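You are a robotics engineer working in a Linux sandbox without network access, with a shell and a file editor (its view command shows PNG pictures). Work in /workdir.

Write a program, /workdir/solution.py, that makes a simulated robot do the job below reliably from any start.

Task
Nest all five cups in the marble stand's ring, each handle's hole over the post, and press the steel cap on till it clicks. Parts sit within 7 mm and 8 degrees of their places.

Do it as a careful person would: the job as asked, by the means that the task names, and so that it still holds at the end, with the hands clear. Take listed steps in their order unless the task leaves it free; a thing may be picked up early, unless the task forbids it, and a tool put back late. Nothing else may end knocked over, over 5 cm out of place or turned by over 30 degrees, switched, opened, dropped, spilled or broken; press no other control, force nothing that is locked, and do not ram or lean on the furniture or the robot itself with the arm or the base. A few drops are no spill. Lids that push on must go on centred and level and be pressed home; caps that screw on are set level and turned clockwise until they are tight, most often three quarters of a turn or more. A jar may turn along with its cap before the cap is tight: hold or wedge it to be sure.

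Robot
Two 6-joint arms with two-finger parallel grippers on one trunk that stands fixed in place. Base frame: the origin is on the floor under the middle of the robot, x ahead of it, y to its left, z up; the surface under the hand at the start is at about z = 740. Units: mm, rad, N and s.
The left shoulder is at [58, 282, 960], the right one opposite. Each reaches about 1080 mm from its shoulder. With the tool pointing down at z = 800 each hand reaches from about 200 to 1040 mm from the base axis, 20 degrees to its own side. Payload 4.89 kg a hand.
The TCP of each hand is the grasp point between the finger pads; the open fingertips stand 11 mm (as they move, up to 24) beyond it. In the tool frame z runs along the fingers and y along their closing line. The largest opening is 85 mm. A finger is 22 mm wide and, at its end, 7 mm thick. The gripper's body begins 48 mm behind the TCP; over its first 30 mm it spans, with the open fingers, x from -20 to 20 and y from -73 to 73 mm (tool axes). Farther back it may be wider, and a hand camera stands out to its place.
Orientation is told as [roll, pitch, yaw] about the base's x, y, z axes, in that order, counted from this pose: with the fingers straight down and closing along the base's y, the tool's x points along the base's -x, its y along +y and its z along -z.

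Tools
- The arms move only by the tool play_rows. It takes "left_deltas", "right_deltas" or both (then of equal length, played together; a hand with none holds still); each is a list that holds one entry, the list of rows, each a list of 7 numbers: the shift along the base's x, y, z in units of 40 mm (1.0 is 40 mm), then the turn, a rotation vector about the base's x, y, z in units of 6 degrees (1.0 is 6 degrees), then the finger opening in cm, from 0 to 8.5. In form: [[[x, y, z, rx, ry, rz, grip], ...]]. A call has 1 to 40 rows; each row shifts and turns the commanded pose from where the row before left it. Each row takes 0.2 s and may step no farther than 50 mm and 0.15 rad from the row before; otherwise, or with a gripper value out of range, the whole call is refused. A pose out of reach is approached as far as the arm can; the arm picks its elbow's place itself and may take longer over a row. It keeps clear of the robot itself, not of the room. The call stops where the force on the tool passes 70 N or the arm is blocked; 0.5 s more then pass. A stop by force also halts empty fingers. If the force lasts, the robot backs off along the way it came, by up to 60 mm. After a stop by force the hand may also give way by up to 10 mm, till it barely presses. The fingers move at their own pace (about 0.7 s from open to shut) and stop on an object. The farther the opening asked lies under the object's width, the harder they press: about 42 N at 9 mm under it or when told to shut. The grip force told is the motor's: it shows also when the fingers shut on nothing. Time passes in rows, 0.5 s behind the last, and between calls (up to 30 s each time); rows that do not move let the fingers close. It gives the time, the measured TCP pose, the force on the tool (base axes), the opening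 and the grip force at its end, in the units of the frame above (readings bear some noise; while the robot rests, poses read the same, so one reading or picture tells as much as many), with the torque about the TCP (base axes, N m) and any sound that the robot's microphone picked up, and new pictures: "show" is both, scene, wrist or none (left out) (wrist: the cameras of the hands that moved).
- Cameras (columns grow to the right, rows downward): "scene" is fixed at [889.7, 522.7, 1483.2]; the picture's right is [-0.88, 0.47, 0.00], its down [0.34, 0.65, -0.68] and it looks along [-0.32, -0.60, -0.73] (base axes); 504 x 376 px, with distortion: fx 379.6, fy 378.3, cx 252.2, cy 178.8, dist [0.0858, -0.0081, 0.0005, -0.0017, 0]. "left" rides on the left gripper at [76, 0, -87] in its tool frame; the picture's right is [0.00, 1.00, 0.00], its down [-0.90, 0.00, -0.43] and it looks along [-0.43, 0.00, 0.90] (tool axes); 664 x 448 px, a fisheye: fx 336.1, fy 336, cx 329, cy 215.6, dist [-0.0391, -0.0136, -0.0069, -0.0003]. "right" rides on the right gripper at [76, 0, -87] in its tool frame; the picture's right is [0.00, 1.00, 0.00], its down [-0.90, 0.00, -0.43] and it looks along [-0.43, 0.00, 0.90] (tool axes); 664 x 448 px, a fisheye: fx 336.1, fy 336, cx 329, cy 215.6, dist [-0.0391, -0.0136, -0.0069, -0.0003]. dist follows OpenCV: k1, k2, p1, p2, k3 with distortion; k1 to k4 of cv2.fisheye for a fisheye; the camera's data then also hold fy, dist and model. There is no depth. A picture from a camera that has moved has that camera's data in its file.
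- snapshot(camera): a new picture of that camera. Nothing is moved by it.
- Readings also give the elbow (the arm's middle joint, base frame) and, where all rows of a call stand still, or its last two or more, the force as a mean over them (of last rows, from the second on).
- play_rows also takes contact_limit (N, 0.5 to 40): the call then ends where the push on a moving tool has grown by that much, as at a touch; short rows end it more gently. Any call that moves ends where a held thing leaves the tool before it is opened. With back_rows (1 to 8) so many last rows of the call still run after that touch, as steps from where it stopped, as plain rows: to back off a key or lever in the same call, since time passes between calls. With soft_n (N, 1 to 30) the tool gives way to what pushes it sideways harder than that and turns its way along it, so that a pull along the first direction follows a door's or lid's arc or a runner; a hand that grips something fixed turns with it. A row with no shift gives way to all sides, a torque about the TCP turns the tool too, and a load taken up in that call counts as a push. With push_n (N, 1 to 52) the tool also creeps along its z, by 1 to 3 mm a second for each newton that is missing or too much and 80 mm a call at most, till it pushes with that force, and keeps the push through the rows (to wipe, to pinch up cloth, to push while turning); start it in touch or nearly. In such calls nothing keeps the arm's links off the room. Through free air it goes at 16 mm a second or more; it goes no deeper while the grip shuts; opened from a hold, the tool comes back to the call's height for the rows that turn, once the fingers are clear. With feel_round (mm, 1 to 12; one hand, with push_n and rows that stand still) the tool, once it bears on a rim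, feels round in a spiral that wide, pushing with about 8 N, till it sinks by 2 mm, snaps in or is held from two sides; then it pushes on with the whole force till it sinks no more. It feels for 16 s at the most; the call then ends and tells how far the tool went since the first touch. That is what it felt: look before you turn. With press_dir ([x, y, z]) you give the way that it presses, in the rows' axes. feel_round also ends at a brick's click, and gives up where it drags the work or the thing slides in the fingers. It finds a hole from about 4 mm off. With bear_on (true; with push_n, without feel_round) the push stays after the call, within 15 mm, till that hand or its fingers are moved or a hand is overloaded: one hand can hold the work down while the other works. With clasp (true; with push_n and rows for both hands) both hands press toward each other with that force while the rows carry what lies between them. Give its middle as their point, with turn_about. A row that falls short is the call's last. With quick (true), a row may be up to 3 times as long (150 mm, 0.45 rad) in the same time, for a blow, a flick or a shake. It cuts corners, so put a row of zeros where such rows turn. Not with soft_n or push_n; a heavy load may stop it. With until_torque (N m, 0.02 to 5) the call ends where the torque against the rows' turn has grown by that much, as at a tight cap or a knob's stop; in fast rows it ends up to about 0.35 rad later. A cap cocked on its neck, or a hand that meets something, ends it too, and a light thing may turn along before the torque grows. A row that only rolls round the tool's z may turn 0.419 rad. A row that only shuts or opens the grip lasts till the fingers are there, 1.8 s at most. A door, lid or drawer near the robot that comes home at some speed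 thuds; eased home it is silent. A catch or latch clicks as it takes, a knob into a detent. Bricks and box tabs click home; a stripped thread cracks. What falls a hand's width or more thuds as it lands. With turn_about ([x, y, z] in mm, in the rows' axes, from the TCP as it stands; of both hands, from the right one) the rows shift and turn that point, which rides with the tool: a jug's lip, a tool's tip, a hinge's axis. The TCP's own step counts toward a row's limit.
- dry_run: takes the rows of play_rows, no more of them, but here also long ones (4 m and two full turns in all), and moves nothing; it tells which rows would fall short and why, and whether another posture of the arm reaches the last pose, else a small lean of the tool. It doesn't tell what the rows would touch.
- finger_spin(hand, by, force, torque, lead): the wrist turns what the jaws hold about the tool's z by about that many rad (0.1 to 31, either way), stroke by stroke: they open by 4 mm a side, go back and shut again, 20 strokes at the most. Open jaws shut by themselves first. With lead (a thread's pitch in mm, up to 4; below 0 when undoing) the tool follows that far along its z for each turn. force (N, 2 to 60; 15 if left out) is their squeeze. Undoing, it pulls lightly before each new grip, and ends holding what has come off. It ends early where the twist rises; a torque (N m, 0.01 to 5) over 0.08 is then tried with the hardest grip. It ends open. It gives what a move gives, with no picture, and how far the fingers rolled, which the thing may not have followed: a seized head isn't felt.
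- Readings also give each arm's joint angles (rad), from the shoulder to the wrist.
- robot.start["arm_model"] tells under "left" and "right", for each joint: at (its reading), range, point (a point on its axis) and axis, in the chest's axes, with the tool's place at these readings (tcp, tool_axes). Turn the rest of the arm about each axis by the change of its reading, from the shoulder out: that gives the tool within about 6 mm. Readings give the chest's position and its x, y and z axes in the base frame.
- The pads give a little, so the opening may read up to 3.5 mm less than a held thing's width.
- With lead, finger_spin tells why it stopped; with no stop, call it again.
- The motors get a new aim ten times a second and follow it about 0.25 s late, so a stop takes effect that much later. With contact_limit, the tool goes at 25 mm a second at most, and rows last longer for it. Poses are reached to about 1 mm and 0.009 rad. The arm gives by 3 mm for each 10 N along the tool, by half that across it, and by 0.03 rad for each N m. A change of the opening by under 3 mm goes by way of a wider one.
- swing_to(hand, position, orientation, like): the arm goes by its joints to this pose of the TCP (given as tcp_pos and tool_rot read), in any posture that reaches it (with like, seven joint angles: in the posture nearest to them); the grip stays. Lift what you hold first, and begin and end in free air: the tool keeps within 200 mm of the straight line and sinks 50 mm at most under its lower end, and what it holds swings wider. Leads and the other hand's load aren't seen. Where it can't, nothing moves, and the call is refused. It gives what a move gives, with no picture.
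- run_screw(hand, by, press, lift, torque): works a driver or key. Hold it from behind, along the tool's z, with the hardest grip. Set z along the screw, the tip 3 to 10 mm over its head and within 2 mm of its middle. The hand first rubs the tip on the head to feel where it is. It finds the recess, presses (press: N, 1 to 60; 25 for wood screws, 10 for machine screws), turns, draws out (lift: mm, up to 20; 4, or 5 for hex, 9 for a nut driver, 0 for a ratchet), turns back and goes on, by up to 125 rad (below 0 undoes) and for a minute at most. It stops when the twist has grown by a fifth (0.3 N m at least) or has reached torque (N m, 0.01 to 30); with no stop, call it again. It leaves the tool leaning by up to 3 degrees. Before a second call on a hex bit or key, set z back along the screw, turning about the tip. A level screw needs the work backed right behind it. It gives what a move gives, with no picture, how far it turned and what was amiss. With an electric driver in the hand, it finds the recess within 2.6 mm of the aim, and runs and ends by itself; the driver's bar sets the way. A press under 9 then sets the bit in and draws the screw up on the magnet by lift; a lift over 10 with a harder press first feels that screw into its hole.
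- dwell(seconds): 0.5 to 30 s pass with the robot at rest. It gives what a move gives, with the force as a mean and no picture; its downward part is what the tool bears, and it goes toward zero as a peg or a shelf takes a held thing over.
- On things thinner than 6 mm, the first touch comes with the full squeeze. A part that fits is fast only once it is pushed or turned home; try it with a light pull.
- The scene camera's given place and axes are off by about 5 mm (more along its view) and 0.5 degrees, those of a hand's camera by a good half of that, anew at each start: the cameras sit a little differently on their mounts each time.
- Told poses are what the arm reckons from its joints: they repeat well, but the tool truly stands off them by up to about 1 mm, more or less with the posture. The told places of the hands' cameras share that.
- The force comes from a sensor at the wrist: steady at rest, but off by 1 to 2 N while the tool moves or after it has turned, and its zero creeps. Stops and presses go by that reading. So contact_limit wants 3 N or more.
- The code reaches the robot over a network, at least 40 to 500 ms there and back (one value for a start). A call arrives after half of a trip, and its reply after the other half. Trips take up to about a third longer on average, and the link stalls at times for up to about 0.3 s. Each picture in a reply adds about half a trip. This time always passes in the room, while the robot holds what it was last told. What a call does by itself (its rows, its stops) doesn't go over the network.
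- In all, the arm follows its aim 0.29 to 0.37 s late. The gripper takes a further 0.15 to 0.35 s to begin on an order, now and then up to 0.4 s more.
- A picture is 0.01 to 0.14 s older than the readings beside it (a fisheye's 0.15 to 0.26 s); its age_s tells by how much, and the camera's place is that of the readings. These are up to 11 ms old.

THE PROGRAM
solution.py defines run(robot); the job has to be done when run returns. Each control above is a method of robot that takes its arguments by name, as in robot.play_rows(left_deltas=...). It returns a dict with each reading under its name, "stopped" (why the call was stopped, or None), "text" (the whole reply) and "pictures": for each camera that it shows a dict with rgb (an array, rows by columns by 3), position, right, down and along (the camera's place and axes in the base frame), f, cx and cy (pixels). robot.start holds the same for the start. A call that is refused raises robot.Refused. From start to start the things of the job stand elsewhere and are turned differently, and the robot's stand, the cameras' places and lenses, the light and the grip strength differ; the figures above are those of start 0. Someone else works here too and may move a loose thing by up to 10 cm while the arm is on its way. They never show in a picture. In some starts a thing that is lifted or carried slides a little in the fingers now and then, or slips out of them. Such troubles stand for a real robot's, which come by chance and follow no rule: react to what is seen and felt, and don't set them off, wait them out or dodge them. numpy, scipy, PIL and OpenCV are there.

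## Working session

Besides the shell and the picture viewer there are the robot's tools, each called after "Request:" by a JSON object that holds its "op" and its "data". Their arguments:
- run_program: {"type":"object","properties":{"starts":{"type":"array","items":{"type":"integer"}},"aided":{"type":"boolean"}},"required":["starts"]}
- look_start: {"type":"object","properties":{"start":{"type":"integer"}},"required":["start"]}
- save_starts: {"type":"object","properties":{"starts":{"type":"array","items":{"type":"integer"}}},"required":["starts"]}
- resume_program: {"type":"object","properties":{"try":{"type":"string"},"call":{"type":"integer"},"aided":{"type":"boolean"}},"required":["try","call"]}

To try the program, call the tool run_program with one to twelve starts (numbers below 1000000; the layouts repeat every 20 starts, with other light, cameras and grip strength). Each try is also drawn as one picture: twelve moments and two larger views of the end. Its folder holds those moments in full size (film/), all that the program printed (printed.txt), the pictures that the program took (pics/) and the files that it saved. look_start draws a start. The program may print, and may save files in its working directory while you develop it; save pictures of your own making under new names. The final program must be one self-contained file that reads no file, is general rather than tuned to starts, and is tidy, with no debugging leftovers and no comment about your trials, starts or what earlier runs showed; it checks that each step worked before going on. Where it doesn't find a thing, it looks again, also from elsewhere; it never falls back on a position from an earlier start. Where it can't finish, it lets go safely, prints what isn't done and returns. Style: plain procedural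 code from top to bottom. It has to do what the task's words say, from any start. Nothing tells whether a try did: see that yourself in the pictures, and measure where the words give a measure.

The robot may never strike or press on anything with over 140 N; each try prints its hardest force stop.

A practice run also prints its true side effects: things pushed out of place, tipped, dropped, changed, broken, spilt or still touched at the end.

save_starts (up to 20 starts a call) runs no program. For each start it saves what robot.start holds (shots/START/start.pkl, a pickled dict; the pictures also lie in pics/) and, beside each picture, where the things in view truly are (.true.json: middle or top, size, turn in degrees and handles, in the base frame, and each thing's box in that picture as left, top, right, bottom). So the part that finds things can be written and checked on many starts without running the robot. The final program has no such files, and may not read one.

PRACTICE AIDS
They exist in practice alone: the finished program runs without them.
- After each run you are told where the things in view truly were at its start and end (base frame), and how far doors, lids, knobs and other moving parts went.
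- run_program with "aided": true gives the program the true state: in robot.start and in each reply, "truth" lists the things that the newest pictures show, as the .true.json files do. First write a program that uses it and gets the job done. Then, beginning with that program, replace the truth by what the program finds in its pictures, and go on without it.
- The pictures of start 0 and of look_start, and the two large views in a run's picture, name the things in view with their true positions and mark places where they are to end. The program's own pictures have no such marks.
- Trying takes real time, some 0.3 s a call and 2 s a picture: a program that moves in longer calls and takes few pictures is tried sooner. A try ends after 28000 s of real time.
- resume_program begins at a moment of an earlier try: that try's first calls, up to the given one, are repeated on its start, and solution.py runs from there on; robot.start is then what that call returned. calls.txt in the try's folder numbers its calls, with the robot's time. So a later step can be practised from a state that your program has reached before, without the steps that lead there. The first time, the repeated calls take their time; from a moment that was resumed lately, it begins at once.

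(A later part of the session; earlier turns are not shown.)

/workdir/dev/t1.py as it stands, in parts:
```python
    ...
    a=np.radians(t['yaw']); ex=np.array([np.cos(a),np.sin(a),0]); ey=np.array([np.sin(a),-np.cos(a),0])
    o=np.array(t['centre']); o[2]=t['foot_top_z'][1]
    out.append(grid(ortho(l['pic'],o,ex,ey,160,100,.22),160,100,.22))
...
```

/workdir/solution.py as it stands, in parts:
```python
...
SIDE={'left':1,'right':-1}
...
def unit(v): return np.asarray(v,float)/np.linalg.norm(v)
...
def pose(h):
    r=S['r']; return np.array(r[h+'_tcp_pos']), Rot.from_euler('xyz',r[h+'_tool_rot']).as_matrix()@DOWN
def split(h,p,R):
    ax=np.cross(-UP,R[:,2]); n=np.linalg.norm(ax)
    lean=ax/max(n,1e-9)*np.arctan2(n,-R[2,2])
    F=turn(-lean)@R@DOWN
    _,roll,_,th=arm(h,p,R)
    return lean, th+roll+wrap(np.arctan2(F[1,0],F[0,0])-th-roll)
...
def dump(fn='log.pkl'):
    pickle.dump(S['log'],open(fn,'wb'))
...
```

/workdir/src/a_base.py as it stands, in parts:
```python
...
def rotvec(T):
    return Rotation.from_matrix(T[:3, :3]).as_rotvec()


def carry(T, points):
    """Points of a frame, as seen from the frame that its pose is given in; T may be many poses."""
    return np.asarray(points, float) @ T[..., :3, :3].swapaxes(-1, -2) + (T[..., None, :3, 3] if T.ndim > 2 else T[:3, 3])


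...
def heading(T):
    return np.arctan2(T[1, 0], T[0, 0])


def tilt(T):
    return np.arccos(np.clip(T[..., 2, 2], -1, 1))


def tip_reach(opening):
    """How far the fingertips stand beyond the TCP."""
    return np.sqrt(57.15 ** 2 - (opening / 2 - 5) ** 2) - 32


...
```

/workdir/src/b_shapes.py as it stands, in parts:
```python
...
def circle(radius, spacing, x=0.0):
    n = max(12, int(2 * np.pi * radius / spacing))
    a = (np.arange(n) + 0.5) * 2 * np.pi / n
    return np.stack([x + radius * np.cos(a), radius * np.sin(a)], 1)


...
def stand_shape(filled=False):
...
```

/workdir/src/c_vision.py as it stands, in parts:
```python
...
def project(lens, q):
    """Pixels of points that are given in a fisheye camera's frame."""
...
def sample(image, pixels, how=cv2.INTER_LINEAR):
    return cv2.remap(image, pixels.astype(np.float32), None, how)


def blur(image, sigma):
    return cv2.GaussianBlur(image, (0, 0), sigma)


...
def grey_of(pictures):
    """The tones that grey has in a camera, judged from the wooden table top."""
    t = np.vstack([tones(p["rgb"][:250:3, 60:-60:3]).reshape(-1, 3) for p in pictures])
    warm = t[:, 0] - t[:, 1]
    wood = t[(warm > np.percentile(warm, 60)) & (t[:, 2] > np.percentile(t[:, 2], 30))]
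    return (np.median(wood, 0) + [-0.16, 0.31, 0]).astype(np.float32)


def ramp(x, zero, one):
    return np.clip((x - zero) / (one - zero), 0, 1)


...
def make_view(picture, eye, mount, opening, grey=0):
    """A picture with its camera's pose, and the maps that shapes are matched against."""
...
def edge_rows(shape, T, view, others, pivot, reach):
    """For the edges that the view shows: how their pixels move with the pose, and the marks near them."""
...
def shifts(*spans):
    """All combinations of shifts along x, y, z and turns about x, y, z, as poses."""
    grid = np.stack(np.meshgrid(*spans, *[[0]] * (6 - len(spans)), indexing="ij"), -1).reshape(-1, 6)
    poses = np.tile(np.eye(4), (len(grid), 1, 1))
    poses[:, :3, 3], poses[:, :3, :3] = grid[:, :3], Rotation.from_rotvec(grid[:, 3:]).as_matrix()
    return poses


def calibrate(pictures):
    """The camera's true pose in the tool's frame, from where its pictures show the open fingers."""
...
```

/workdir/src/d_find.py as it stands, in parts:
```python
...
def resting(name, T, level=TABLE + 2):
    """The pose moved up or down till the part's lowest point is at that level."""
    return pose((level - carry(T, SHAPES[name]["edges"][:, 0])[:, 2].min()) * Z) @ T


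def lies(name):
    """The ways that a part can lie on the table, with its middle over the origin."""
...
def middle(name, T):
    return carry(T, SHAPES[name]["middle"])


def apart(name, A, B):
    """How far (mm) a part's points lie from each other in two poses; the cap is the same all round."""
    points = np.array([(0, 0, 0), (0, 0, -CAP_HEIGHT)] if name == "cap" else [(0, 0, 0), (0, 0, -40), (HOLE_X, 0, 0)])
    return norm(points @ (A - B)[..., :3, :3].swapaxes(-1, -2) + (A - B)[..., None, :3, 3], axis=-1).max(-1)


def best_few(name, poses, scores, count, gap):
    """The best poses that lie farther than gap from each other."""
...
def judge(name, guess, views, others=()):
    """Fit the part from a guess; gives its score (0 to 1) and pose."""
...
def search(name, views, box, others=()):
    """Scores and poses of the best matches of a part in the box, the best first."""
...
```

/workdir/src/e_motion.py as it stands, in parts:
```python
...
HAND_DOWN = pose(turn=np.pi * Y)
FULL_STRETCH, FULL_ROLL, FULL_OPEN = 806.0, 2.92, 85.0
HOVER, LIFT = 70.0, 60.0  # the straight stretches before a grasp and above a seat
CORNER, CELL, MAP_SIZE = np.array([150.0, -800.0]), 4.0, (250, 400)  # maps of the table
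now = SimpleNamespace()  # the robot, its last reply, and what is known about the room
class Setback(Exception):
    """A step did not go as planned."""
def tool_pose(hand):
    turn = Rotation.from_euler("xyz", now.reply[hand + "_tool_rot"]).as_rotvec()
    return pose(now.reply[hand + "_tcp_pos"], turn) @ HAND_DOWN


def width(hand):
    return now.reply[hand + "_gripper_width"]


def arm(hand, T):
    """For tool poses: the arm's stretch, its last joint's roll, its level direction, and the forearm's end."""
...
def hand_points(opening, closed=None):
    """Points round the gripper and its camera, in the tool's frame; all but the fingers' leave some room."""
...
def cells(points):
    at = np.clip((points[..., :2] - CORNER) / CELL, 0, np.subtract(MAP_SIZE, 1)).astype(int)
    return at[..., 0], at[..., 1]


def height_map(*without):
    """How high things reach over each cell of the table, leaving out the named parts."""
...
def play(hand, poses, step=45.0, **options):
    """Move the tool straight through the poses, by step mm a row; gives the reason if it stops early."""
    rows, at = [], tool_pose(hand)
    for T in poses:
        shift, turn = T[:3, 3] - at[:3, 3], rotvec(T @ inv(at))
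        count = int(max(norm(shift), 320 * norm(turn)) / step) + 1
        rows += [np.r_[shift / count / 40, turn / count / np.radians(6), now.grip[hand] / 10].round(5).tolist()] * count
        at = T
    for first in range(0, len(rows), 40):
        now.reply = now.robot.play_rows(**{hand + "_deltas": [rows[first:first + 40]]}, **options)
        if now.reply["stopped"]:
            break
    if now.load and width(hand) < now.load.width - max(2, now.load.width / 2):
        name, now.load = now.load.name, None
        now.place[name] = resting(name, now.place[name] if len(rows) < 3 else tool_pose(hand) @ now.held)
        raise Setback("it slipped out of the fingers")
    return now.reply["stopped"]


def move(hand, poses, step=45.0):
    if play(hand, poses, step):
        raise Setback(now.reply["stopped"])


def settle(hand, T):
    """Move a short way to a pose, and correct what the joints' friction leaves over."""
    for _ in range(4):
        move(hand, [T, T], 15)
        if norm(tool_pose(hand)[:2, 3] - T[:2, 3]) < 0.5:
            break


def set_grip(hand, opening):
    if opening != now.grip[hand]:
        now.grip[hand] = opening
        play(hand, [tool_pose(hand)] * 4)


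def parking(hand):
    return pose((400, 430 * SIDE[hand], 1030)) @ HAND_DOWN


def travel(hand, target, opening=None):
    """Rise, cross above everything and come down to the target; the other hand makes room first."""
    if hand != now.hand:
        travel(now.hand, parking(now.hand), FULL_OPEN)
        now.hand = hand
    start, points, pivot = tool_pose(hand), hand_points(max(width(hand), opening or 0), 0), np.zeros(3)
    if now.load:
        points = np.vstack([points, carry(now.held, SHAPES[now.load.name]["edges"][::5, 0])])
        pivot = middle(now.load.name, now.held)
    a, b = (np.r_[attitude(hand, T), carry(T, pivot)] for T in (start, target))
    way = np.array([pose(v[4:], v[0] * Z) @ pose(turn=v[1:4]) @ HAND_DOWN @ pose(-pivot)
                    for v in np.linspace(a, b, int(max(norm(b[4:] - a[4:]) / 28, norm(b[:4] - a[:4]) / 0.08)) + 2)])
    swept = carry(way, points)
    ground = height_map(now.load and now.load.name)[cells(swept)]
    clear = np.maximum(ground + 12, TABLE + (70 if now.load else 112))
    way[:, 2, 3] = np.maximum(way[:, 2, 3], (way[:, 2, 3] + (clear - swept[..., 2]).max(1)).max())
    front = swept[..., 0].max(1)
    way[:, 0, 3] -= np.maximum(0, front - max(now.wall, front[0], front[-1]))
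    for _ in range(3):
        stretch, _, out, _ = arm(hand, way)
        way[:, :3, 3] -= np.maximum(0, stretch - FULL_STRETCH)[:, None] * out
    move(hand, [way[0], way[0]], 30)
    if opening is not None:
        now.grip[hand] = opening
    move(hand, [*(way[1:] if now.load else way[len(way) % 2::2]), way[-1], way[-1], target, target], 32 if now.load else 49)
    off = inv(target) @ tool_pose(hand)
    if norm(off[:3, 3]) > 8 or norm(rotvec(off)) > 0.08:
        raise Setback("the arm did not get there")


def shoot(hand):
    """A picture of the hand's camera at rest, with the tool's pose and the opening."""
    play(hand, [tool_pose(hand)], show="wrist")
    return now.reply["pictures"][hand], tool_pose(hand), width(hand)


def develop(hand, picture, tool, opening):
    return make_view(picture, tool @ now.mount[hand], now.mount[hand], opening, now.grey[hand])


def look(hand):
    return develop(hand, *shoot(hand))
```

```bash
cd /workdir; python - <<'E'
p='src/e_motion.py'; s=open(p).read()
s=s.replace('''    if now.load and width(hand) < now.load.width - max(2, now.load.width / 2):
        name, now.load = now.load.name, None
        now.place[name] = resting(name, now.place[name] if len(rows) < 3 else tool_pose(hand) @ now.held)
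        raise Setback("it slipped out of the fingers")
''','''    if now.load and width(hand) < now.load.width / 2:
        now.place[now.load.name] = resting(now.load.name, tool_pose(hand) @ now.load.pose)
        now.load = None
        raise Setback("it slipped out of the fingers")
''')
s=s.replace('carry(now.held, SHAPES','carry(now.load.pose, SHAPES').replace('middle(now.load.name, now.held)','middle(now.load.name, now.load.pose)')
open(p,'w').write(s)
E
cat > src/f_plan.py <<'E'


# ---------------------------------------------------------------- planning

def effort(hand, poses, points, heights, floor=TABLE):
    """How hard tool poses are to take and to leave: near 0 if easy, infinite if impossible."""
    stretch, roll, _, forearm = arm(hand, poses)
    stretch = np.maximum(stretch, arm(hand, pose(LIFT * Z) @ poses)[0])
    across, lean = -SIDE[hand] * poses[..., 1, 3], np.pi - tilt(poses)
    able = (stretch < FULL_STRETCH) & (abs(roll) < FULL_ROLL) & (across < 300) & (lean < 1)
    able &= (forearm[..., 2] > TABLE + 165) & (poses[..., 0, 3] - 242 * poses[..., 0, 2] > 260)
    cost = 2.5 * lean ** 2 + 2 * ramp(stretch, 750, FULL_STRETCH) + ramp(abs(roll), 2.6, FULL_ROLL) + 2 * ramp(across, 0, 300)
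    swept = carry(poses[able], np.vstack([points, points - HOVER * Z]))
    sunk = heights[cells(swept)] + 3 - swept[..., 2]
    low = swept[..., 2] - floor
    cost[able] += (6 * ramp(sunk.max(1), 0, 6) + 0.1 * (sunk > 0).sum(1) + np.where(low.min(1) < 1, np.inf, 0)
                   + 2 * ramp(low[:, :len(points)][:, points[:, 2] < -30].min(1), 20, 0)
                   + np.maximum(0, swept[..., 0].max(1) - now.wall) / 6)
    return np.where(able, cost, np.inf)


def grasp_family(name, point, turns, size, opening, depth, cost, seats=False, aside=0.0):
    """Tool poses in a part's frame that pinch it at a point, that deep in the fingers, and touch it nowhere else."""
    pitches = np.radians(np.arange(-180, 180, 7.5))
    poses = np.array([turn @ pose(point, pitch * Y) @ HAND_DOWN @ pose((aside, 0, depth - tip_reach(size)))
                      for turn in turns for pitch in pitches])
    x, y, z = np.moveaxis(carry(inv(poses), SHAPES[name]["edges"][:, 0]), -1, 0)
    finger = (abs(x) < 11.5) & (z < tip_reach(size)) & (abs(y) > size / 2 + (4 if size < 10 else 2)) & (abs(y) < opening / 2 + 14)
    palm = z < -44 - 0.6 * np.maximum(0, abs(x) - 22)
    poses = poses[~(finger | palm).any(1)]
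    seats = seats & (np.pi - tilt(poses) < (0.4 if name == "cap" else 0.53)) & (poses[:, 1, 1] > 0.99)
    return SimpleNamespace(poses=poses, size=size, opening=opening, cost=cost, seats=seats)


def grasp_families(name):
    """All the ways to hold a part. Only some of them serve to put it on the stand."""
    if name == "cap":
        return [grasp_family(name, (0, 0, z), spins(2), 2 * r, 45, depth, cost + abs(aside) / 5, cost == 0, aside)
                for z, r, depth, cost in ((-6, HEAD_R, 10, 0), (-6, HEAD_R, 6.5, 1), (-19, NECK_R, 6.5, 1))
                for aside in (0, -5, 5)]
    r = CUPS[name]
    families = [grasp_family(name, (0, 0, 0), [pose((59.5, 0, -1.5)) @ turn for turn in spins(2)], HANDLE_WIDE, 36, 7.5, 0, True)]
    if 2 * r < FULL_OPEN - 4:
        families.append(grasp_family(name, (0, 0, -27), spins(24), 2 * r, min(FULL_OPEN, 2 * r + 24), 11, 1.5 if r < 35 else 4))
    if r > 30:
        turns = [turn @ pose((0, r - WALL / 2, -6)) @ flip for turn in spins(24) for flip in spins(2)]
        families.append(grasp_family(name, (0, 0, 0), turns, WALL, 28, 9, 2))
    return families


def free_places(name, lying):
    """Poses of a part, lying that way with any heading, at the clearest spots on the table, and their costs."""
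    heights = height_map(name)
    room = CELL * cv2.distanceTransform((heights == 0).astype(np.uint8), cv2.DIST_L2, 5)
    spots = shifts(np.arange(420, 780, 20), np.arange(-240, 250, 20))
    at = cells(spots[:, :3, 3])
    cost = 4 * ramp(room[at], 130, 40) + 3 * ramp(now.pattern[at], 0.08, 0.2) + norm(spots[:, :2, 3] - (580, 0), axis=1) / 200
    spots = best_few("cap", spots, -cost, 4, 90)
    poses = (spots[:, None] @ spins(12) @ lying).reshape(-1, 4, 4)
    at = cells(carry(poses, SHAPES[name]["middle"][None])[:, 0])
    blocked = heights[cells(carry(poses, SHAPES[name]["edges"][:, 0]))].any(1)
    return poses, 2 * ramp(room[at], 130, 40) + 3 * ramp(now.pattern[at], 0.08, 0.2) + 20 * blocked


def seat(name):
    """Where a part belongs. A cup is turned about the post a little toward the cup that it goes into."""
    if name == "cap":
        return now.place["stand"] @ pose((HOLE_X, 0, CAP_SEAT))
    return now.place["stand"] @ pose((CUP_HEIGHT + FLOOR * list(CUPS).index(name)) * Z)


def seating_effort(name, hand, grasps, points):
    """For each grasp: the effort of seating the part with it, and the part's best pose for that."""
    seats = seat(name) @ (spins(24) if name == "cap" else spins(1))
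    tools = seats[:, None] @ grasps
    cost = effort(hand, tools, points, height_map("stand", name, *now.seated))
    if name == "cap":
        cost += 3 * ramp(tools[..., :3, 0] @ now.place["stand"][:3, 0], -0.3, 0.5)
    return cost.min(0), seats[cost.argmin(0)]


def plan(name):
    """The easiest way to take a part to the stand or, failing that, to lay it down in a handier way."""
    T, heights, options = now.place[name], height_map(name), []
    floor = carry(T, SHAPES[name]["edges"][:, 0])[:, 2].min()
    alike = spins(1)
    if name == "cap":
        alike = pose(turn=np.arctan2(T[2, 1], T[2, 0]) * Z) @ spins(24)
    ways = lies(name)
    ways = [(ways[0], 4)] + [(way, 11) for way in ways if 1 < tilt(way) < 2]
    ways.append((resting(name, pose(-middle(name, T)) @ T), 18))
    places = [free_places(name, way) for way, _ in ways]
    targets = np.concatenate([poses for poses, _ in places])
    extra = np.concatenate([cost + more for (_, cost), (_, more) in zip(places, ways)]) + now.chance.uniform(0, 0.5, len(targets))
    upright, onward = places[0][0], []
    picks = []
    for hand in SIDE:
        for family in grasp_families(name):
            points = hand_points(family.opening, family.size)
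            cost = effort(hand, T @ alike[:, None] @ family.poses, points, heights, floor) + family.cost
            picks.append((hand, family, points, cost.min(0), T @ alike[cost.argmin(0)]))
            if family.seats.any():
                grasps = family.poses[family.seats]
                seating, seats = seating_effort(name, hand, grasps, points)
                onward.append((effort(hand, upright[:, None] @ grasps, points, heights) + seating).min(1))
                options += [(c, hand, family, G, at, target, True) for c, G, at, target
                            in zip(cost.min(0)[family.seats] + seating, grasps, picks[-1][4][family.seats], seats)]
    extra[:len(upright)] += np.min(onward, 0)
    extra[len(upright):] += np.min(onward)
    for hand, family, points, cost, at in picks:
        for k in np.flatnonzero(cost + extra.min() < min(option[0] for option in options)):
            total = cost[k] + extra + effort(hand, targets @ family.poses[k], points, heights, TABLE - 4)
            options.append((total.min(), hand, family, family.poses[k], at[k], targets[total.argmin()], False))
    cost, hand, family, grasp, at, target, seats = min(options, key=lambda option: option[0])
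    if cost == np.inf:
        raise Setback("there is no way to take it")
    return SimpleNamespace(hand=hand, size=family.size, opening=family.opening, grasp=grasp, at=at, target=target, seats=seats, cost=cost)
E
cat > src/g_job.py <<'E'


# ---------------------------------------------------------------- locating the parts

SURE = {"stand": 0.4, "cap": 0.5, **{name: 0.55 for name in CUPS}}  # the score that a part needs from close by


def survey(side, level):
    """Views of the whole work area from both hands. The first ones also calibrate the cameras."""
    views = []
    for hand in (now.hand, *(other for other in SIDE if other != now.hand)):
        shots = []
        for x in (420, 630, 840):
            travel(hand, pose((x, side * SIDE[hand], level)) @ HAND_DOWN, FULL_OPEN)
            shots.append(shoot(hand))
        if hand not in now.mount:
            pictures = [shot[0] for shot in shots]
            now.mount[hand], now.grey[hand] = calibrate(pictures), grey_of(pictures)
        views += [develop(hand, *shot) for shot in shots]
    return views


def sightings(name, views, half_width):
    """The likeliest poses of a part in a survey, the best first."""
    found = search(name, views, (260, 1060, -half_width, half_width), around(name))
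    if name == "cap":
        found = sorted(((score * alone(T, views), T) for score, T in found), key=lambda match: -match[0])
    return [T for score, T in found[:4] if score > 0.7 * found[0][0]]


def alone(T, views):
    """Near 1 for a small thing on plain ground, and less amid a busy pattern or clutter."""
    busy = []
    for view in views:
        q = carry(inv(view["eye"]), T[:3, 3])
        pixel = project(view["lens"], q)[None, None]
        if norm(q) < SIGHT and sample(view["open"], pixel) > 0.5:
            busy.append(sample(blur(norm(view["grain"], axis=2), 20 * view["lens"]["f"] / norm(q)), pixel))
    return 1 - 0.6 * ramp(np.mean(busy or 1), 0.4, 0.6)


def map_table(views):
    """Maps of where other things stand, as the views disagree there, and of the edges in the table's pattern."""
    grid = np.dstack([*(np.indices(MAP_SIZE) + 0.5) * CELL + CORNER[:, None, None], np.full(MAP_SIZE, TABLE + 2)])
    details, weights = [], []
    for view in views:
        shown, q = view["open"].copy(), carry(inv(view["eye"]), grid)
        for name, T in now.place.items():
            outline = project(view["lens"], carry(inv(view["eye"]) @ T, SHAPES[name]["edges"][:, 0]))
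            cv2.fillConvexPoly(shown, cv2.convexHull(outline.astype(np.int32)), 0)
        pixels, far = project(view["lens"], q), norm(q, axis=2)
        weight = sample(cv2.erode(shown, np.ones((13, 13))), pixels) * (far < 600) * (300 / far) ** 4
        tone = sample(blur(view["tones"], 1.5), pixels)
        details.append(tone - blur(tone * weight[..., None], 6) / (blur(weight, 6)[..., None] + 1e-6))
        weights.append(weight)
    details, weights = np.array(details), np.array(weights)
    total = weights.sum(0) + 1e-6
    mean = (details * weights[..., None]).sum(0) / total[..., None]
    spread = (((details - mean) ** 2).sum(3) * weights).sum(0) / (total - (weights ** 2).sum(0) / total + 1e-3)
    return (blur(spread, 2) > 0.17 ** 2) * (TABLE + 95), np.sqrt(blur(((details ** 2).sum(3) * weights).sum(0) / total, 5))


def around(name):
    """The seated cups, which may hide some of the named part."""
    return [(SHAPES[cup], now.place[cup]) for cup in now.seated if name not in (cup, "stand")]


def inspect(name, place):
    """Close views of a place from different sides."""
    far = {"stand": 130, "cap": 75}.get(name, 105)
    leans = shifts([0], [0], [0], (-0.25, 0, 0.25), (-0.3, 0, 0.3))
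    stations = (pose(place) @ spins(18)[:, None, None] @ leans[:, None] @ HAND_DOWN @ shifts([15], [0], (-far, -far - 45))).reshape(-1, 4, 4)
    heights, views = height_map(), []
    cost = {hand: effort(hand, stations, hand_points(FULL_OPEN), heights) + norm(stations[:, :3, 3] - place, axis=1) / 30
            for hand in SIDE}
    sides = unit(carry(stations, now.mount[now.hand][None, :3, 3])[:, 0] - place)
    for _ in range(3 if name == "cap" else 2):
        hand = min(SIDE, key=lambda hand: cost[hand].min() + 0.5 * (hand != now.hand))
        k = np.argmin(cost[hand])
        if cost[hand][k] == np.inf:
            break
        travel(hand, stations[k], FULL_OPEN)
        views.append(look(hand))
        for hand in SIDE:
            cost[hand] += 4 * np.exp(-((sides - sides[k]) ** 2).sum(1) / 0.3)
    return views


def match_near(name, guess, views):
    """The best match of a part at the guess or else round it, lying in any way."""
    x, y, _ = middle(name, guess)
    found = [judge(name, guess, views, around(name))]
    if found[0][0] < SURE[name] + 0.1 or name == "cap":
        found += search(name, views, (x - 140, x + 140, y - 140, y + 140), around(name))
    return max(found, key=lambda match: match[0])


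def locate(name):
    """Measure a part's pose from close by, where it was last or else wherever a new survey finds it."""
    guesses = [now.place[name]] if name in now.place else []
    for again in (None, (220, 1030, 560), (380, 1000, 720), (90, 980, 720)):
        if again:
            guesses = sightings(name, survey(*again[:2]), again[2])
        for guess in guesses:
            for _ in range(3):
                views = inspect(name, middle(name, guess))
                score, T = match_near(name, guess, views) if views else (0, guess)
                aimed, guess = norm(middle(name, T) - middle(name, guess)) < 35, T
                if aimed and score > SURE[name]:
                    now.place[name] = T
                    return views
                if aimed or score < 0.6 * SURE[name]:
                    break
    raise LookupError(f"the {name} is nowhere to be seen")


def follow(name, views, others=()):
    """Refine a part's pose by the views; the last of them has to show it where it was."""
    others = [*around(name), *others]
    slack = (3, 3, 1, 0.005, 0.005, 0.03) if name == "stand" else (2, 2, 2, 0.05, 0.05, 0.05)
    old, pivot = now.place[name], SHAPES[name]["middle"]
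    score, T = fit(SHAPES[name], old, views[-1:], slack, others=others, pivot=pivot)
    if score < 0.6 * SURE[name] or apart(name, T, old) > 6:
        return False
    now.place[name] = fit(SHAPES[name], old, views, slack, (2, 1.2, 0.8), others, pivot, T)[0]
    if name == "stand":
        now.place.update({cup: now.place[name] @ at for cup, at in now.seated.items()})
    return True


def locate_stand():
    follow("stand", locate("stand"))


# ---------------------------------------------------------------- handling the parts

def back_off(hand, opening):
    now.load = None
    set_grip(hand, opening)
    move(hand, [tool_pose(hand) @ pose(-HOVER * Z)], 20)


def pick(name, way, views):
    """Take the part as planned and lift it."""
    hand, now.place[name] = way.hand, way.at
    travel(hand, way.at @ way.grasp @ pose(-HOVER * Z), way.opening)
    views = [*views, look(hand)]
    if not follow(name, views):
        raise Setback("it is no longer where it was")
    touched = play(hand, [now.place[name] @ way.grasp], 5, contact_limit=5)
    if touched or not follow(name, [*views, look(hand)]):
        back_off(hand, way.opening)
        raise Setback("the fingers met something" if touched else "it has moved")
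    play(hand, [now.place[name] @ way.grasp], 5, contact_limit=5)
    set_grip(hand, 0)
    if not max(1.5, way.size - 4) < width(hand) < way.size + 7:
        back_off(hand, way.opening)
        raise Setback("the fingers did not close on it")
    now.load = SimpleNamespace(name=name, pose=inv(tool_pose(hand)) @ now.place[name], width=width(hand), opening=way.opening)
    move(hand, [pose(LIFT * Z) @ tool_pose(hand)], 15)


def set_down(target=None):
    """Lay the held part on the table: at the target, or else as it hangs at the handiest free place."""
    hand, load = now.hand, now.load
    if target is None:
        hanging = tool_pose(hand) @ load.pose
        move(hand, [pose(max(0, TABLE + 125 - hanging[2, 3]) * Z) @ tool_pose(hand)], 15)
        targets, cost = free_places(load.name, resting(load.name, pose(-middle(load.name, hanging)) @ hanging))
        cost += effort(hand, targets @ inv(load.pose), hand_points(load.opening, load.width), height_map(load.name), TABLE - 10)
        target = targets[np.argmin(cost)]
    travel(hand, pose(25 * Z) @ target @ inv(load.pose))
    play(hand, [pose(-8 * Z) @ target @ inv(load.pose)], 2.5, contact_limit=4)
    now.place[load.name] = resting(load.name, tool_pose(hand) @ load.pose)
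    back_off(hand, load.opening)


def check_hold(view):
    """Measure how the held part lies in the fingers, as it may slide there."""
    load, tool = now.load, tool_pose(now.hand)
    slack, pivot = ((2, 0.3, 2, 0.02, 0.1, 0.01), (0, 0, -6)) if load.name == "cap" else ((3, 0.5, 3, 0.05, 0.1, 0.02), (59.5, 0, -1.5))
    score, T = max((fit(SHAPES[load.name], tool @ load.pose, [view], slack, (first, first / 2, 2.5, 1.5, 1, 0.7), pivot=pivot)
                    for first in (4, 12)), key=lambda match: match[0])
    if score < 0.35:
        raise Setback("it does not lie in the fingers as it should")
    load.pose = inv(tool) @ T
    return T


def misfit(name, T):
    """How far a cup's hole or the cap is beside the post, how far its middle is beside its seat, and how far above."""
    off = inv(seat(name)) @ T
    if name == "cap":
        return norm(carry(off, -CAP_HEIGHT * Z)[:2]), norm(off[:2, 3]), off[2, 3]
    hole = carry(off, HOLE_X * X)
    return norm(hole[:2] - (HOLE_X, 0)), norm(off[:2, 3]), max(hole[2], off[2, 3])


def bring_over_seat(name, target):
    """Carry the held part beside the stand and make sure of both; gives the view from there."""
    hand, load = now.hand, now.load
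    stops = np.array([pose(LIFT * Z + side * now.place["stand"][:3, 1]) @ target @ inv(load.pose)
                      for side in ((0,) if name == "cap" else (-125, 125))])
    cost = effort(hand, pose(-LIFT * Z) @ stops, hand_points(load.width), height_map(name, "stand", *now.seated))
    travel(hand, stops[np.argmin(np.minimum(cost, 99) + norm(stops[:, :3, 3] - tool_pose(hand)[:3, 3], axis=1) / 150)])
    view = look(hand)
    if not follow("stand", [view], [(SHAPES[name], check_hold(view))]):
        now.sure_of_stand = False
        raise Setback("the stand is no longer where it was")
    return view


def nest(name, target):
    """Lower the held cup into the ring or the cup before it, with its hole over the post."""
    hand, load = now.hand, now.load
    bring_over_seat(name, target)
    lean = 0.5 * list(now.seated.values())[-1][1, 3] / HOLE_X if now.seated else 0
    for nudge in ((0, 0), (0, 0), (1.2, 0), (-1.2, 0), (0, 1.2), (0, -1.2)):
        aim = seat(name) @ pose((HOLE_X + nudge[0], nudge[1], 0), -lean * Z) @ pose(-HOLE_X * X)
        tool_at = lambda height: pose(height * Z) @ aim @ inv(load.pose)
        post_top = POST_HEIGHT + 3 - (inv(now.place["stand"]) @ aim)[2, 3]
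        settle(hand, tool_at(LIFT))
        check_hold(look(hand))
        settle(hand, tool_at(LIFT))
        if not play(hand, [tool_at(post_top + 4)], 4, contact_limit=4):
            check_hold(look(hand))
            settle(hand, tool_at(post_top + 4))
            play(hand, [tool_at(-2)], 2, contact_limit=4)
        beside_post, beside_seat, above = misfit(name, check_hold(look(hand)))
        if beside_post < 3 and beside_seat < 6 and above < post_top - 6:
            now.place[name] = seat(name)
            return back_off(hand, 30)
        move(hand, [pose((LIFT - above) * Z) @ tool_pose(hand)], 10)
    raise Setback("it does not go in")


def put_cap_on(target):
    """Set the held cap on the post and push it on as far as the fingers' hold allows."""
    hand, load = now.hand, now.load
    spin = inv(seat("cap")) @ target
    bring_over_seat("cap", target)
    tool_at = lambda height: pose(height * Z) @ seat("cap") @ spin @ inv(load.pose)
    post_top = POST_HEIGHT + CAP_HEIGHT - CAP_SEAT
    settle(hand, tool_at(post_top + 8))
    check_hold(look(hand))
    settle(hand, tool_at(post_top + 4))
    play(hand, [tool_at(0)], 1.5, contact_limit=4)
    play(hand, [tool_pose(hand)] * 4, push_n=10, feel_round=4, press_dir=[0, 0, -1])
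    listen()
    beside_post, _, above = misfit("cap", check_hold(look(hand)))
    if above > post_top - 2 or beside_post > 4:
        raise Setback("it does not go onto the post")
    now.place["cap"] = pose(above * Z) @ seat("cap")
    back_off(hand, 45)


def listen():
    now.clicked |= any(line.startswith("heard") and ("snap" in line or "click" in line) for line in now.reply["text"].splitlines())


def press_cap():
    """Press the cap home with the tips of the shut fingers."""
    top = pose(seat("cap")[:2, 3].tolist() + [now.place["cap"][2, 3]])
    tools = np.array([top @ spin @ pose(turn=pitch * Y) @ HAND_DOWN @ pose((9 * np.sign(pitch), 0, -tip_reach(0)))
                      for spin in spins(12) for pitch in (0, -0.15, 0.15, -0.3, 0.3)])
    cost = {hand: effort(hand, tools, hand_points(0), height_map("cap")) for hand in SIDE}
    hand = min(SIDE, key=lambda hand: cost[hand].min() + (hand != now.hand))
    tool = tools[np.argmin(cost[hand])]
    travel(hand, pose(25 * Z) @ tool, 0)
    play(hand, [pose(-6 * Z) @ tool], 3, contact_limit=4)
    for force in (20, 35, 50):
        if not now.clicked:
            play(hand, [tool_pose(hand)] * 6, push_n=force, press_dir=[0, 0, -1])
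            listen()
    move(hand, [pose(40 * Z) @ tool], 15)


def stow(name):
    """Bring a part to its seat, going on after setbacks; tells whether it is there."""
    for _ in range(14):
        try:
            if now.load:
                set_down()
            if not now.sure_of_stand:
                locate_stand()
                now.sure_of_stand = True
            views = locate(name)
            if apart("cap", now.place[name], seat(name)) < 30 and not follow("stand", views):
                locate_stand()
            beside_post, beside_seat, above = misfit(name, now.place[name])
            if beside_post < 3.5 and beside_seat < 5.5 and abs(above) < 3.5 and (name != "cap" or now.clicked):
                return True
            if name == "cap" and beside_post < 3.5 and beside_seat < 5.5 and abs(above) < 14:
                press_cap()
                continue
            way = plan(name)
            pick(name, way, views)
            if not way.seats:
                set_down(way.target)
            elif name == "cap":
                put_cap_on(way.target)
            else:
                nest(name, way.target)
        except (Setback, now.robot.Refused) as trouble:
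            print(f"{name}: {trouble}")
    return False


def run(robot):
    vars(now).update(robot=robot, reply=robot.start, hand="right", grip=dict.fromkeys(SIDE, FULL_OPEN), load=None,
                     mount={}, grey={}, place={}, seated={}, clutter=np.zeros(MAP_SIZE), wall=900.0,
                     sure_of_stand=False, clicked=False, chance=np.random.default_rng(0))
    SHAPES["stand"], to_do = stand_shape(), [*CUPS, "cap"]
    try:
        travel("left", parking("left"))
        views = survey(220, 1030)
        for name in SHAPES:
            for T in sightings(name, views, 520)[:1]:
                now.place[name] = T
                now.wall = max(now.wall, carry(T, SHAPES[name]["edges"][:, 0])[:, 0].max() + 50)
        now.clutter, now.pattern = map_table(views)
        while to_do and stow(to_do[0]):
            name = to_do.pop(0)
            if name in CUPS:
                now.seated[name] = inv(now.place["stand"]) @ now.place[name]
                SHAPES["stand"] = stand_shape(filled=True)
    except (Setback, LookupError, robot.Refused) as trouble:
        print(trouble)
    for _ in range(3):
        try:
            if now.load:
                set_down()
            travel(now.hand, parking(now.hand), FULL_OPEN)
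            break
        except (Setback, robot.Refused) as trouble:
            print(trouble)
    print("Not done: " + ", ".join(to_do) if to_do else "The five cups are nested and the cap has clicked home.")
E
cat > dev/hook.py <<'E'


# ======== development logging
import pickle as _pk, time as _tm, traceback as _tb
_NAMES={'marble cup stand':'stand','steel end cap':'cap',**{c+' nesting cup':c for c in CUPS}}
_L=[]; _LOG=[]; _TR={}; _N=[0]
def _say(*a):
    _LOG.append(f"[{_N[0]} t{now.reply['time']:.0f}] "+' '.join(str(x) for x in a))
def _true(t):
    nm=_NAMES[t['name']]; a=np.radians(t['yaw']); T=pose(t['centre'],a*Z)
    if nm=='stand': T=T@pose((-28,0,0)); T[2,3]=t['foot_top_z'][0]+18
    elif nm=='cap': T[2,3]+=12
    else: T=T@pose((-(96-CUPS[nm])/2,0,23))
    return T
def _p(T): return f"{np.round(T[:3,3],1).tolist()} h{np.degrees(heading(T)):.1f} t{np.degrees(tilt(T)):.1f}"
def _err(nm,T):
    t=_TR.get(nm)
    if not t: return ''
    c=carry(T,(0,0,-12) if nm=='cap' else (28,0,29.5) if nm=='stand' else ((96-CUPS[nm])/2,0,-23))
    return f"ERR {np.round(c-t['centre'],1).tolist()} truth h{t['yaw']} t{t['tilt']}"
class _Proxy:
    def __init__(s,r): s.r=r; s.start=r.start; s.Refused=r.Refused
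    def __getattr__(s,k):
        def f(**kw):
            r=getattr(s.r,k)(**kw); _N[0]+=1
            for t in r.get('truth') or []:
                if t['name'] in _NAMES: _TR[_NAMES[t['name']]]=t
            h='left' if 'left_deltas' in kw else 'right'
            extra=[l for l in r['text'].split('chest axes')[-1].splitlines()[1:]]
            if r['stopped'] or extra or 'push_n' in kw:
                _say('   call',h,r[h+'_tcp_pos'],'F',r[h+'_ft_force'],'w',r[h+'_gripper_width'],{a:b for a,b in kw.items() if 'deltas' not in a},[e[:150 if 'push_n' in kw else 70] for e in extra])
            return r
        return f
def _wrap(name,after=None,before=None):
    g=globals(); f=g[name]
    def w(*a,**k):
        if before: before(*a,**k)
        t=_tm.process_time(); r=f(*a,**k)
        if after: after(r,_tm.process_time()-t,*a,**k)
        return r
    g[name]=w
def _dev(v,dt,hand,pic,tool,op):
    _L.append(dict(n=_N[0],hand=hand,pic=pic,tool=tool,width=op,mount=now.mount[hand],grey=now.grey[hand],truth=dict(_TR),place=dict(now.place),seated=dict(now.seated),load=now.load and dict(vars(now.load))))
    v['id']=len(_L)-1
_wrap('develop',_dev)
_FIT=[0]
_wrap('fit',lambda r,dt,*a,**k:_FIT.append(round(float(r[1]),2)))
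_wrap('sightings',lambda r,dt,n,*a:_say('sight',n,len(r),r and _p(r[0]),r and _err(n,r[0]),f'{dt:.0f}s'))
_wrap('match_near',lambda r,dt,n,g,vs:_say('match',n,[v['id'] for v in vs],f'{r[0]:.2f}',_p(r[1]),_err(n,r[1]),f'{dt:.0f}s'))
_wrap('follow',lambda r,dt,n,vs,*a:_say(' follow',n,[v['id'] for v in vs],r,_FIT[-2:] if r else _FIT[-1],_p(now.place[n]),_err(n,now.place[n])))
_wrap('check_hold',lambda r,dt,v:_say(' hold',v['id'],_FIT[-2:],'inhand',np.round(now.load.pose[:3,3],1).tolist(),np.round(np.degrees(rotvec(now.load.pose@HAND_DOWN)),1).tolist(),_err(now.load.name,r),'rel',np.round(carry(inv(seat(now.load.name))@r,-24*Z if now.load.name=='cap' else HOLE_X*X),1).tolist()))
_wrap('misfit',lambda r,dt,n,T:_say(' misfit',n,np.round(r,1)))
_wrap('plan',lambda r,dt,n:_say('PLAN',n,r.hand,'size',r.size,'seats',r.seats,f'cost {r.cost:.1f} lean {180-np.degrees(tilt(r.at@r.grasp)):.0f}/{180-np.degrees(tilt(r.target@r.grasp)):.0f}','target',_p(r.target),f'{dt:.1f}s'))
_wrap('settle',lambda r,dt,h,T:norm(tool_pose(h)[:2,3]-T[:2,3])>.5 and _say('  settle off',np.round(tool_pose(h)[:3,3]-T[:3,3],1)))
for _n in ('set_down','nest','put_cap_on','press_cap','survey'): _wrap(_n,None,lambda *a,_n=_n:_say(_n.upper()))
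_print=print
def print(*a): _say('PRINT',*a); _print(f'[{_N[0]}]',*a)
_run=run
def run(robot):
    _L.clear(); _LOG.clear(); _TR.clear(); _N[0]=0
    try: _run(_Proxy(robot))
    except Exception: _LOG.append(_tb.format_exc()); _print(_tb.format_exc()[-600:])
    open('log.txt','w').write('\n'.join(_LOG)+'\n')
    _pk.dump(dict(L=_L,clutter=now.clutter,pattern=getattr(now,'pattern',None),wall=now.wall),open('log.pkl','wb'))
E
cat > build.sh <<'E'
#!/bin/bash
cd /workdir
cat src/*.py > solution.py
[ "$1" = dev ] && cat dev/hook.py >> solution.py
python -m py_compile solution.py && wc -l solution.py; rm -rf __pycache__
E
chmod +x build.sh; ./build.sh dev
cat > dev/core.py <<'E'
import sys,pickle,glob,json,time
for _f in sorted(glob.glob('/workdir/src/*.py')): exec(open(_f).read())
np.set_printoptions(suppress=True,precision=2,linewidth=170)
def draw(view,shape,T,scale=2,others=(),im=None,col=(0,0,255)):
    if im is None: im=cv2.resize((255*(view['lens']['rgb'][:,:,::-1]/255.)**.7).astype('uint8'),None,fx=scale,fy=scale,interpolation=cv2.INTER_CUBIC)
    r=edge_rows(shape,T,view,others,(0,0,0),2)
    if r:
        for u in r[4]: cv2.circle(im,(int((u[0]+.5)*scale),int((u[1]+.5)*scale)),1 if scale>1 else 0,col,-1)
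    return im
NAMES={'marble cup stand':'stand','steel end cap':'cap',**{c+' nesting cup':c for c in CUPS}}
def true_pose(t):
    nm=NAMES[t['name']]; a=np.radians(t['yaw']); T=pose(t['centre'],a*Z)
    if nm=='stand': T=T@pose((-28,0,0)); T[2,3]=t['foot_top_z'][0]+18
    elif nm=='cap': T[2,3]+=12
    else: T=T@pose((-(96-CUPS[nm])/2,0,23))
    return T
def load(f):
    L=pickle.load(open(f,'rb')); M={}
    for h in SIDE: M[h]=calibrate([l['pic'] for l in L if l['hand']==h and l.get('width',85)>84][:3])
    truth={}; grey={h:grey_of([l['pic'] for l in L if l['hand']==h][:3] or [L[0]['pic']]) for h in SIDE}
    for l in L:
        tool=np.eye(4); tool[:3,3]=l['pose'][0]; tool[:3,:3]=l['pose'][1]; l['tool']=tool
        l['view']=make_view(l['pic'],tool@M[l['hand']],M[l['hand']],l.get('width',85),grey[l['hand']])
        for t in l['truth'] or []:
            if t['name'] in NAMES: truth.setdefault(NAMES[t['name']],t)
    return L,truth,M
def V(l): return make_view(l['pic'],l['tool']@l['mount'],l['mount'],l['width'],l['grey'])
def runlog(d): return pickle.load(open(glob.glob(f'/workdir/runs/{d}*/log.pkl')[0],'rb'))
def restore(D,i):
    l=D['L'][i]
    vars(now).update(place=dict(l['place']),seated=dict(l['seated']),clutter=D['clutter'],pattern=D['pattern'],wall=D['wall'],chance=np.random.default_rng(0),hand=l['hand'],mount={h:l['mount'] for h in SIDE},load=l['load'] and SimpleNamespace(**l['load']))
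    SHAPES['stand']=stand_shape(bool(l['seated']))
    return l
E
cat > dev/t23.py <<'E'
exec(open('dev/core.py').read())
ims=[]
for f in sorted(glob.glob('runs/007*/log.pkl')):
    L,truth,M=load(f); vs=[l['view'] for l in L[:6]]
    vars(now).update(place={},seated={},chance=np.random.default_rng(0),wall=900)
    for n,t in truth.items(): now.place[n]=true_pose(t)
    for n,t in truth.items():
        if t['tilt']>20:
            now.place[n]=search(n,vs,(t['centre'][0]-80,t['centre'][0]+80,t['centre'][1]-80,t['centre'][1]+80))[0][1]
        now.wall=max(now.wall,carry(now.place[n],SHAPES[n]['edges'][:,0])[:,0].max()+50)
    now.clutter,now.pattern=map_table(vs)
    im=np.dstack([np.clip(now.pattern*5,0,1),np.clip((height_map()-740)/60,0,1),now.clutter>0])
    out=[]
    for n in [*CUPS,'cap']:
        t0=time.time(); r=plan(n)
        out.append(f"{n} {r.hand[0]} {'D' if r.seats else 'RELAY%d'%r.size} c{r.cost:.1f} {180-np.degrees(tilt(r.at@r.grasp)):.0f}/{180-np.degrees(tilt(r.target@r.grasp)):.0f} {time.time()-t0:.1f}s")
        if not r.seats: im[cells(carry(r.target,SHAPES[n]['edges'][:,0]))]=(1,1,1)
    print(f[-10:-8],' | '.join(out),flush=True)
    ims.append(im[::-1,::-1])
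cv2.imwrite('pics/a.png',(np.vstack([np.hstack(ims[i:i+3]) for i in range(0,12,3)])*255).astype('uint8'))
E
python dev/t23.py
```

```text
1154 solution.py
40 black l D c2.8 22/22 1.1s | blue l D c0.3 0/0 0.5s | purple l D c0.3 0/0 0.4s | pink r RELAY14 c5.1 0/0 0.2s | white l D c0.3 0/0 0.1s | cap r D c0.0 0/0 0.2s
42 black r D c0.5 15/15 0.3s | blue l D c1.3 22/23 0.4s | purple l D c0.3 15/15 0.4s | pink r D c0.1 0/0 0.1s | white l RELAY36 c12.6 8/5 0.2s | cap l D c0.0 0/0 0.2s
43 black r D c0.0 0/0 0.3s | blue r D c0.0 0/0 0.4s | purple l D c0.1 0/0 0.4s | pink r D c0.7 0/0 0.2s | white l D c0.6 22/15 0.2s | cap r D c0.0 0/0 0.2s
46 black l D c1.7 8/8 0.3s | blue l D c0.0 0/0 0.4s | purple l D c0.0 0/0 0.4s | pink r D c0.1 0/0 0.1s | white l D c0.3 13/15 0.1s | cap r D c0.0 0/0 0.2s
47 black r D c3.5 0/0 0.3s | blue l D c1.5 15/15 0.4s | purple l D c1.9 15/15 0.4s | pink r D c0.8 22/22 0.1s | white r D c1.5 22/22 0.1s | cap r D c0.3 15/15 0.2s
48 black r D c1.8 23/22 0.4s | blue l RELAY14 c5.8 0/0 0.5s | purple l RELAY14 c5.9 0/0 0.4s | pink r D c2.1 22/22 0.2s | white r D c5.5 30/30 0.2s | cap r D c1.2 15/15 0.2s
51 black r D c0.8 0/0 0.3s | blue r D c2.7 0/0 0.4s | purple l D c0.0 0/0 0.4s | pink l D c0.1 8/8 0.2s | white r D c1.5 0/0 0.2s | cap l D c0.0 0/0 0.2s
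52 black r D c0.2 0/0 0.4s | blue l D c0.0 0/0 0.4s | purple l D c0.8 0/0 0.4s | pink r D c0.2 0/0 0.1s | white l D c0.0 0/0 0.1s | cap r D c0.0 0/0 0.2s
53 black r D c1.1 0/0 0.3s | blue l D c0.1 8/8 0.4s | purple l D c0.3 15/15 0.4s | pink r D c0.6 0/0 0.1s | white r D c2.4 0/0 0.1s | cap l D c0.0 0/0 0.3s
56 black r D c0.1 8/8 0.3s | blue r D c1.4 0/0 0.4s | purple l D c1.4 22/22 0.4s | pink r D c0.2 8/8 0.1s | white r D c0.5 8/8 0.1s | cap r D c0.1 7/8 0.2s
57 black r D c0.9 0/0 0.3s | blue r D c0.9 0/0 0.4s | purple l D c0.8 0/0 0.4s | pink r D c0.9 0/0 0.1s | white l D c0.8 0/0 0.1s | cap r RELAY23 c10.1 30/52 0.3s
58 black r D c0.3 0/0 0.3s | blue l RELAY14 c4.2 0/0 0.4s | purple l D c0.0 0/0 0.4s | pink r D c0.3 0/0 0.2s | white l D c0.0 0/0 0.2s | cap r D c0.2 0/0 0.3s
```

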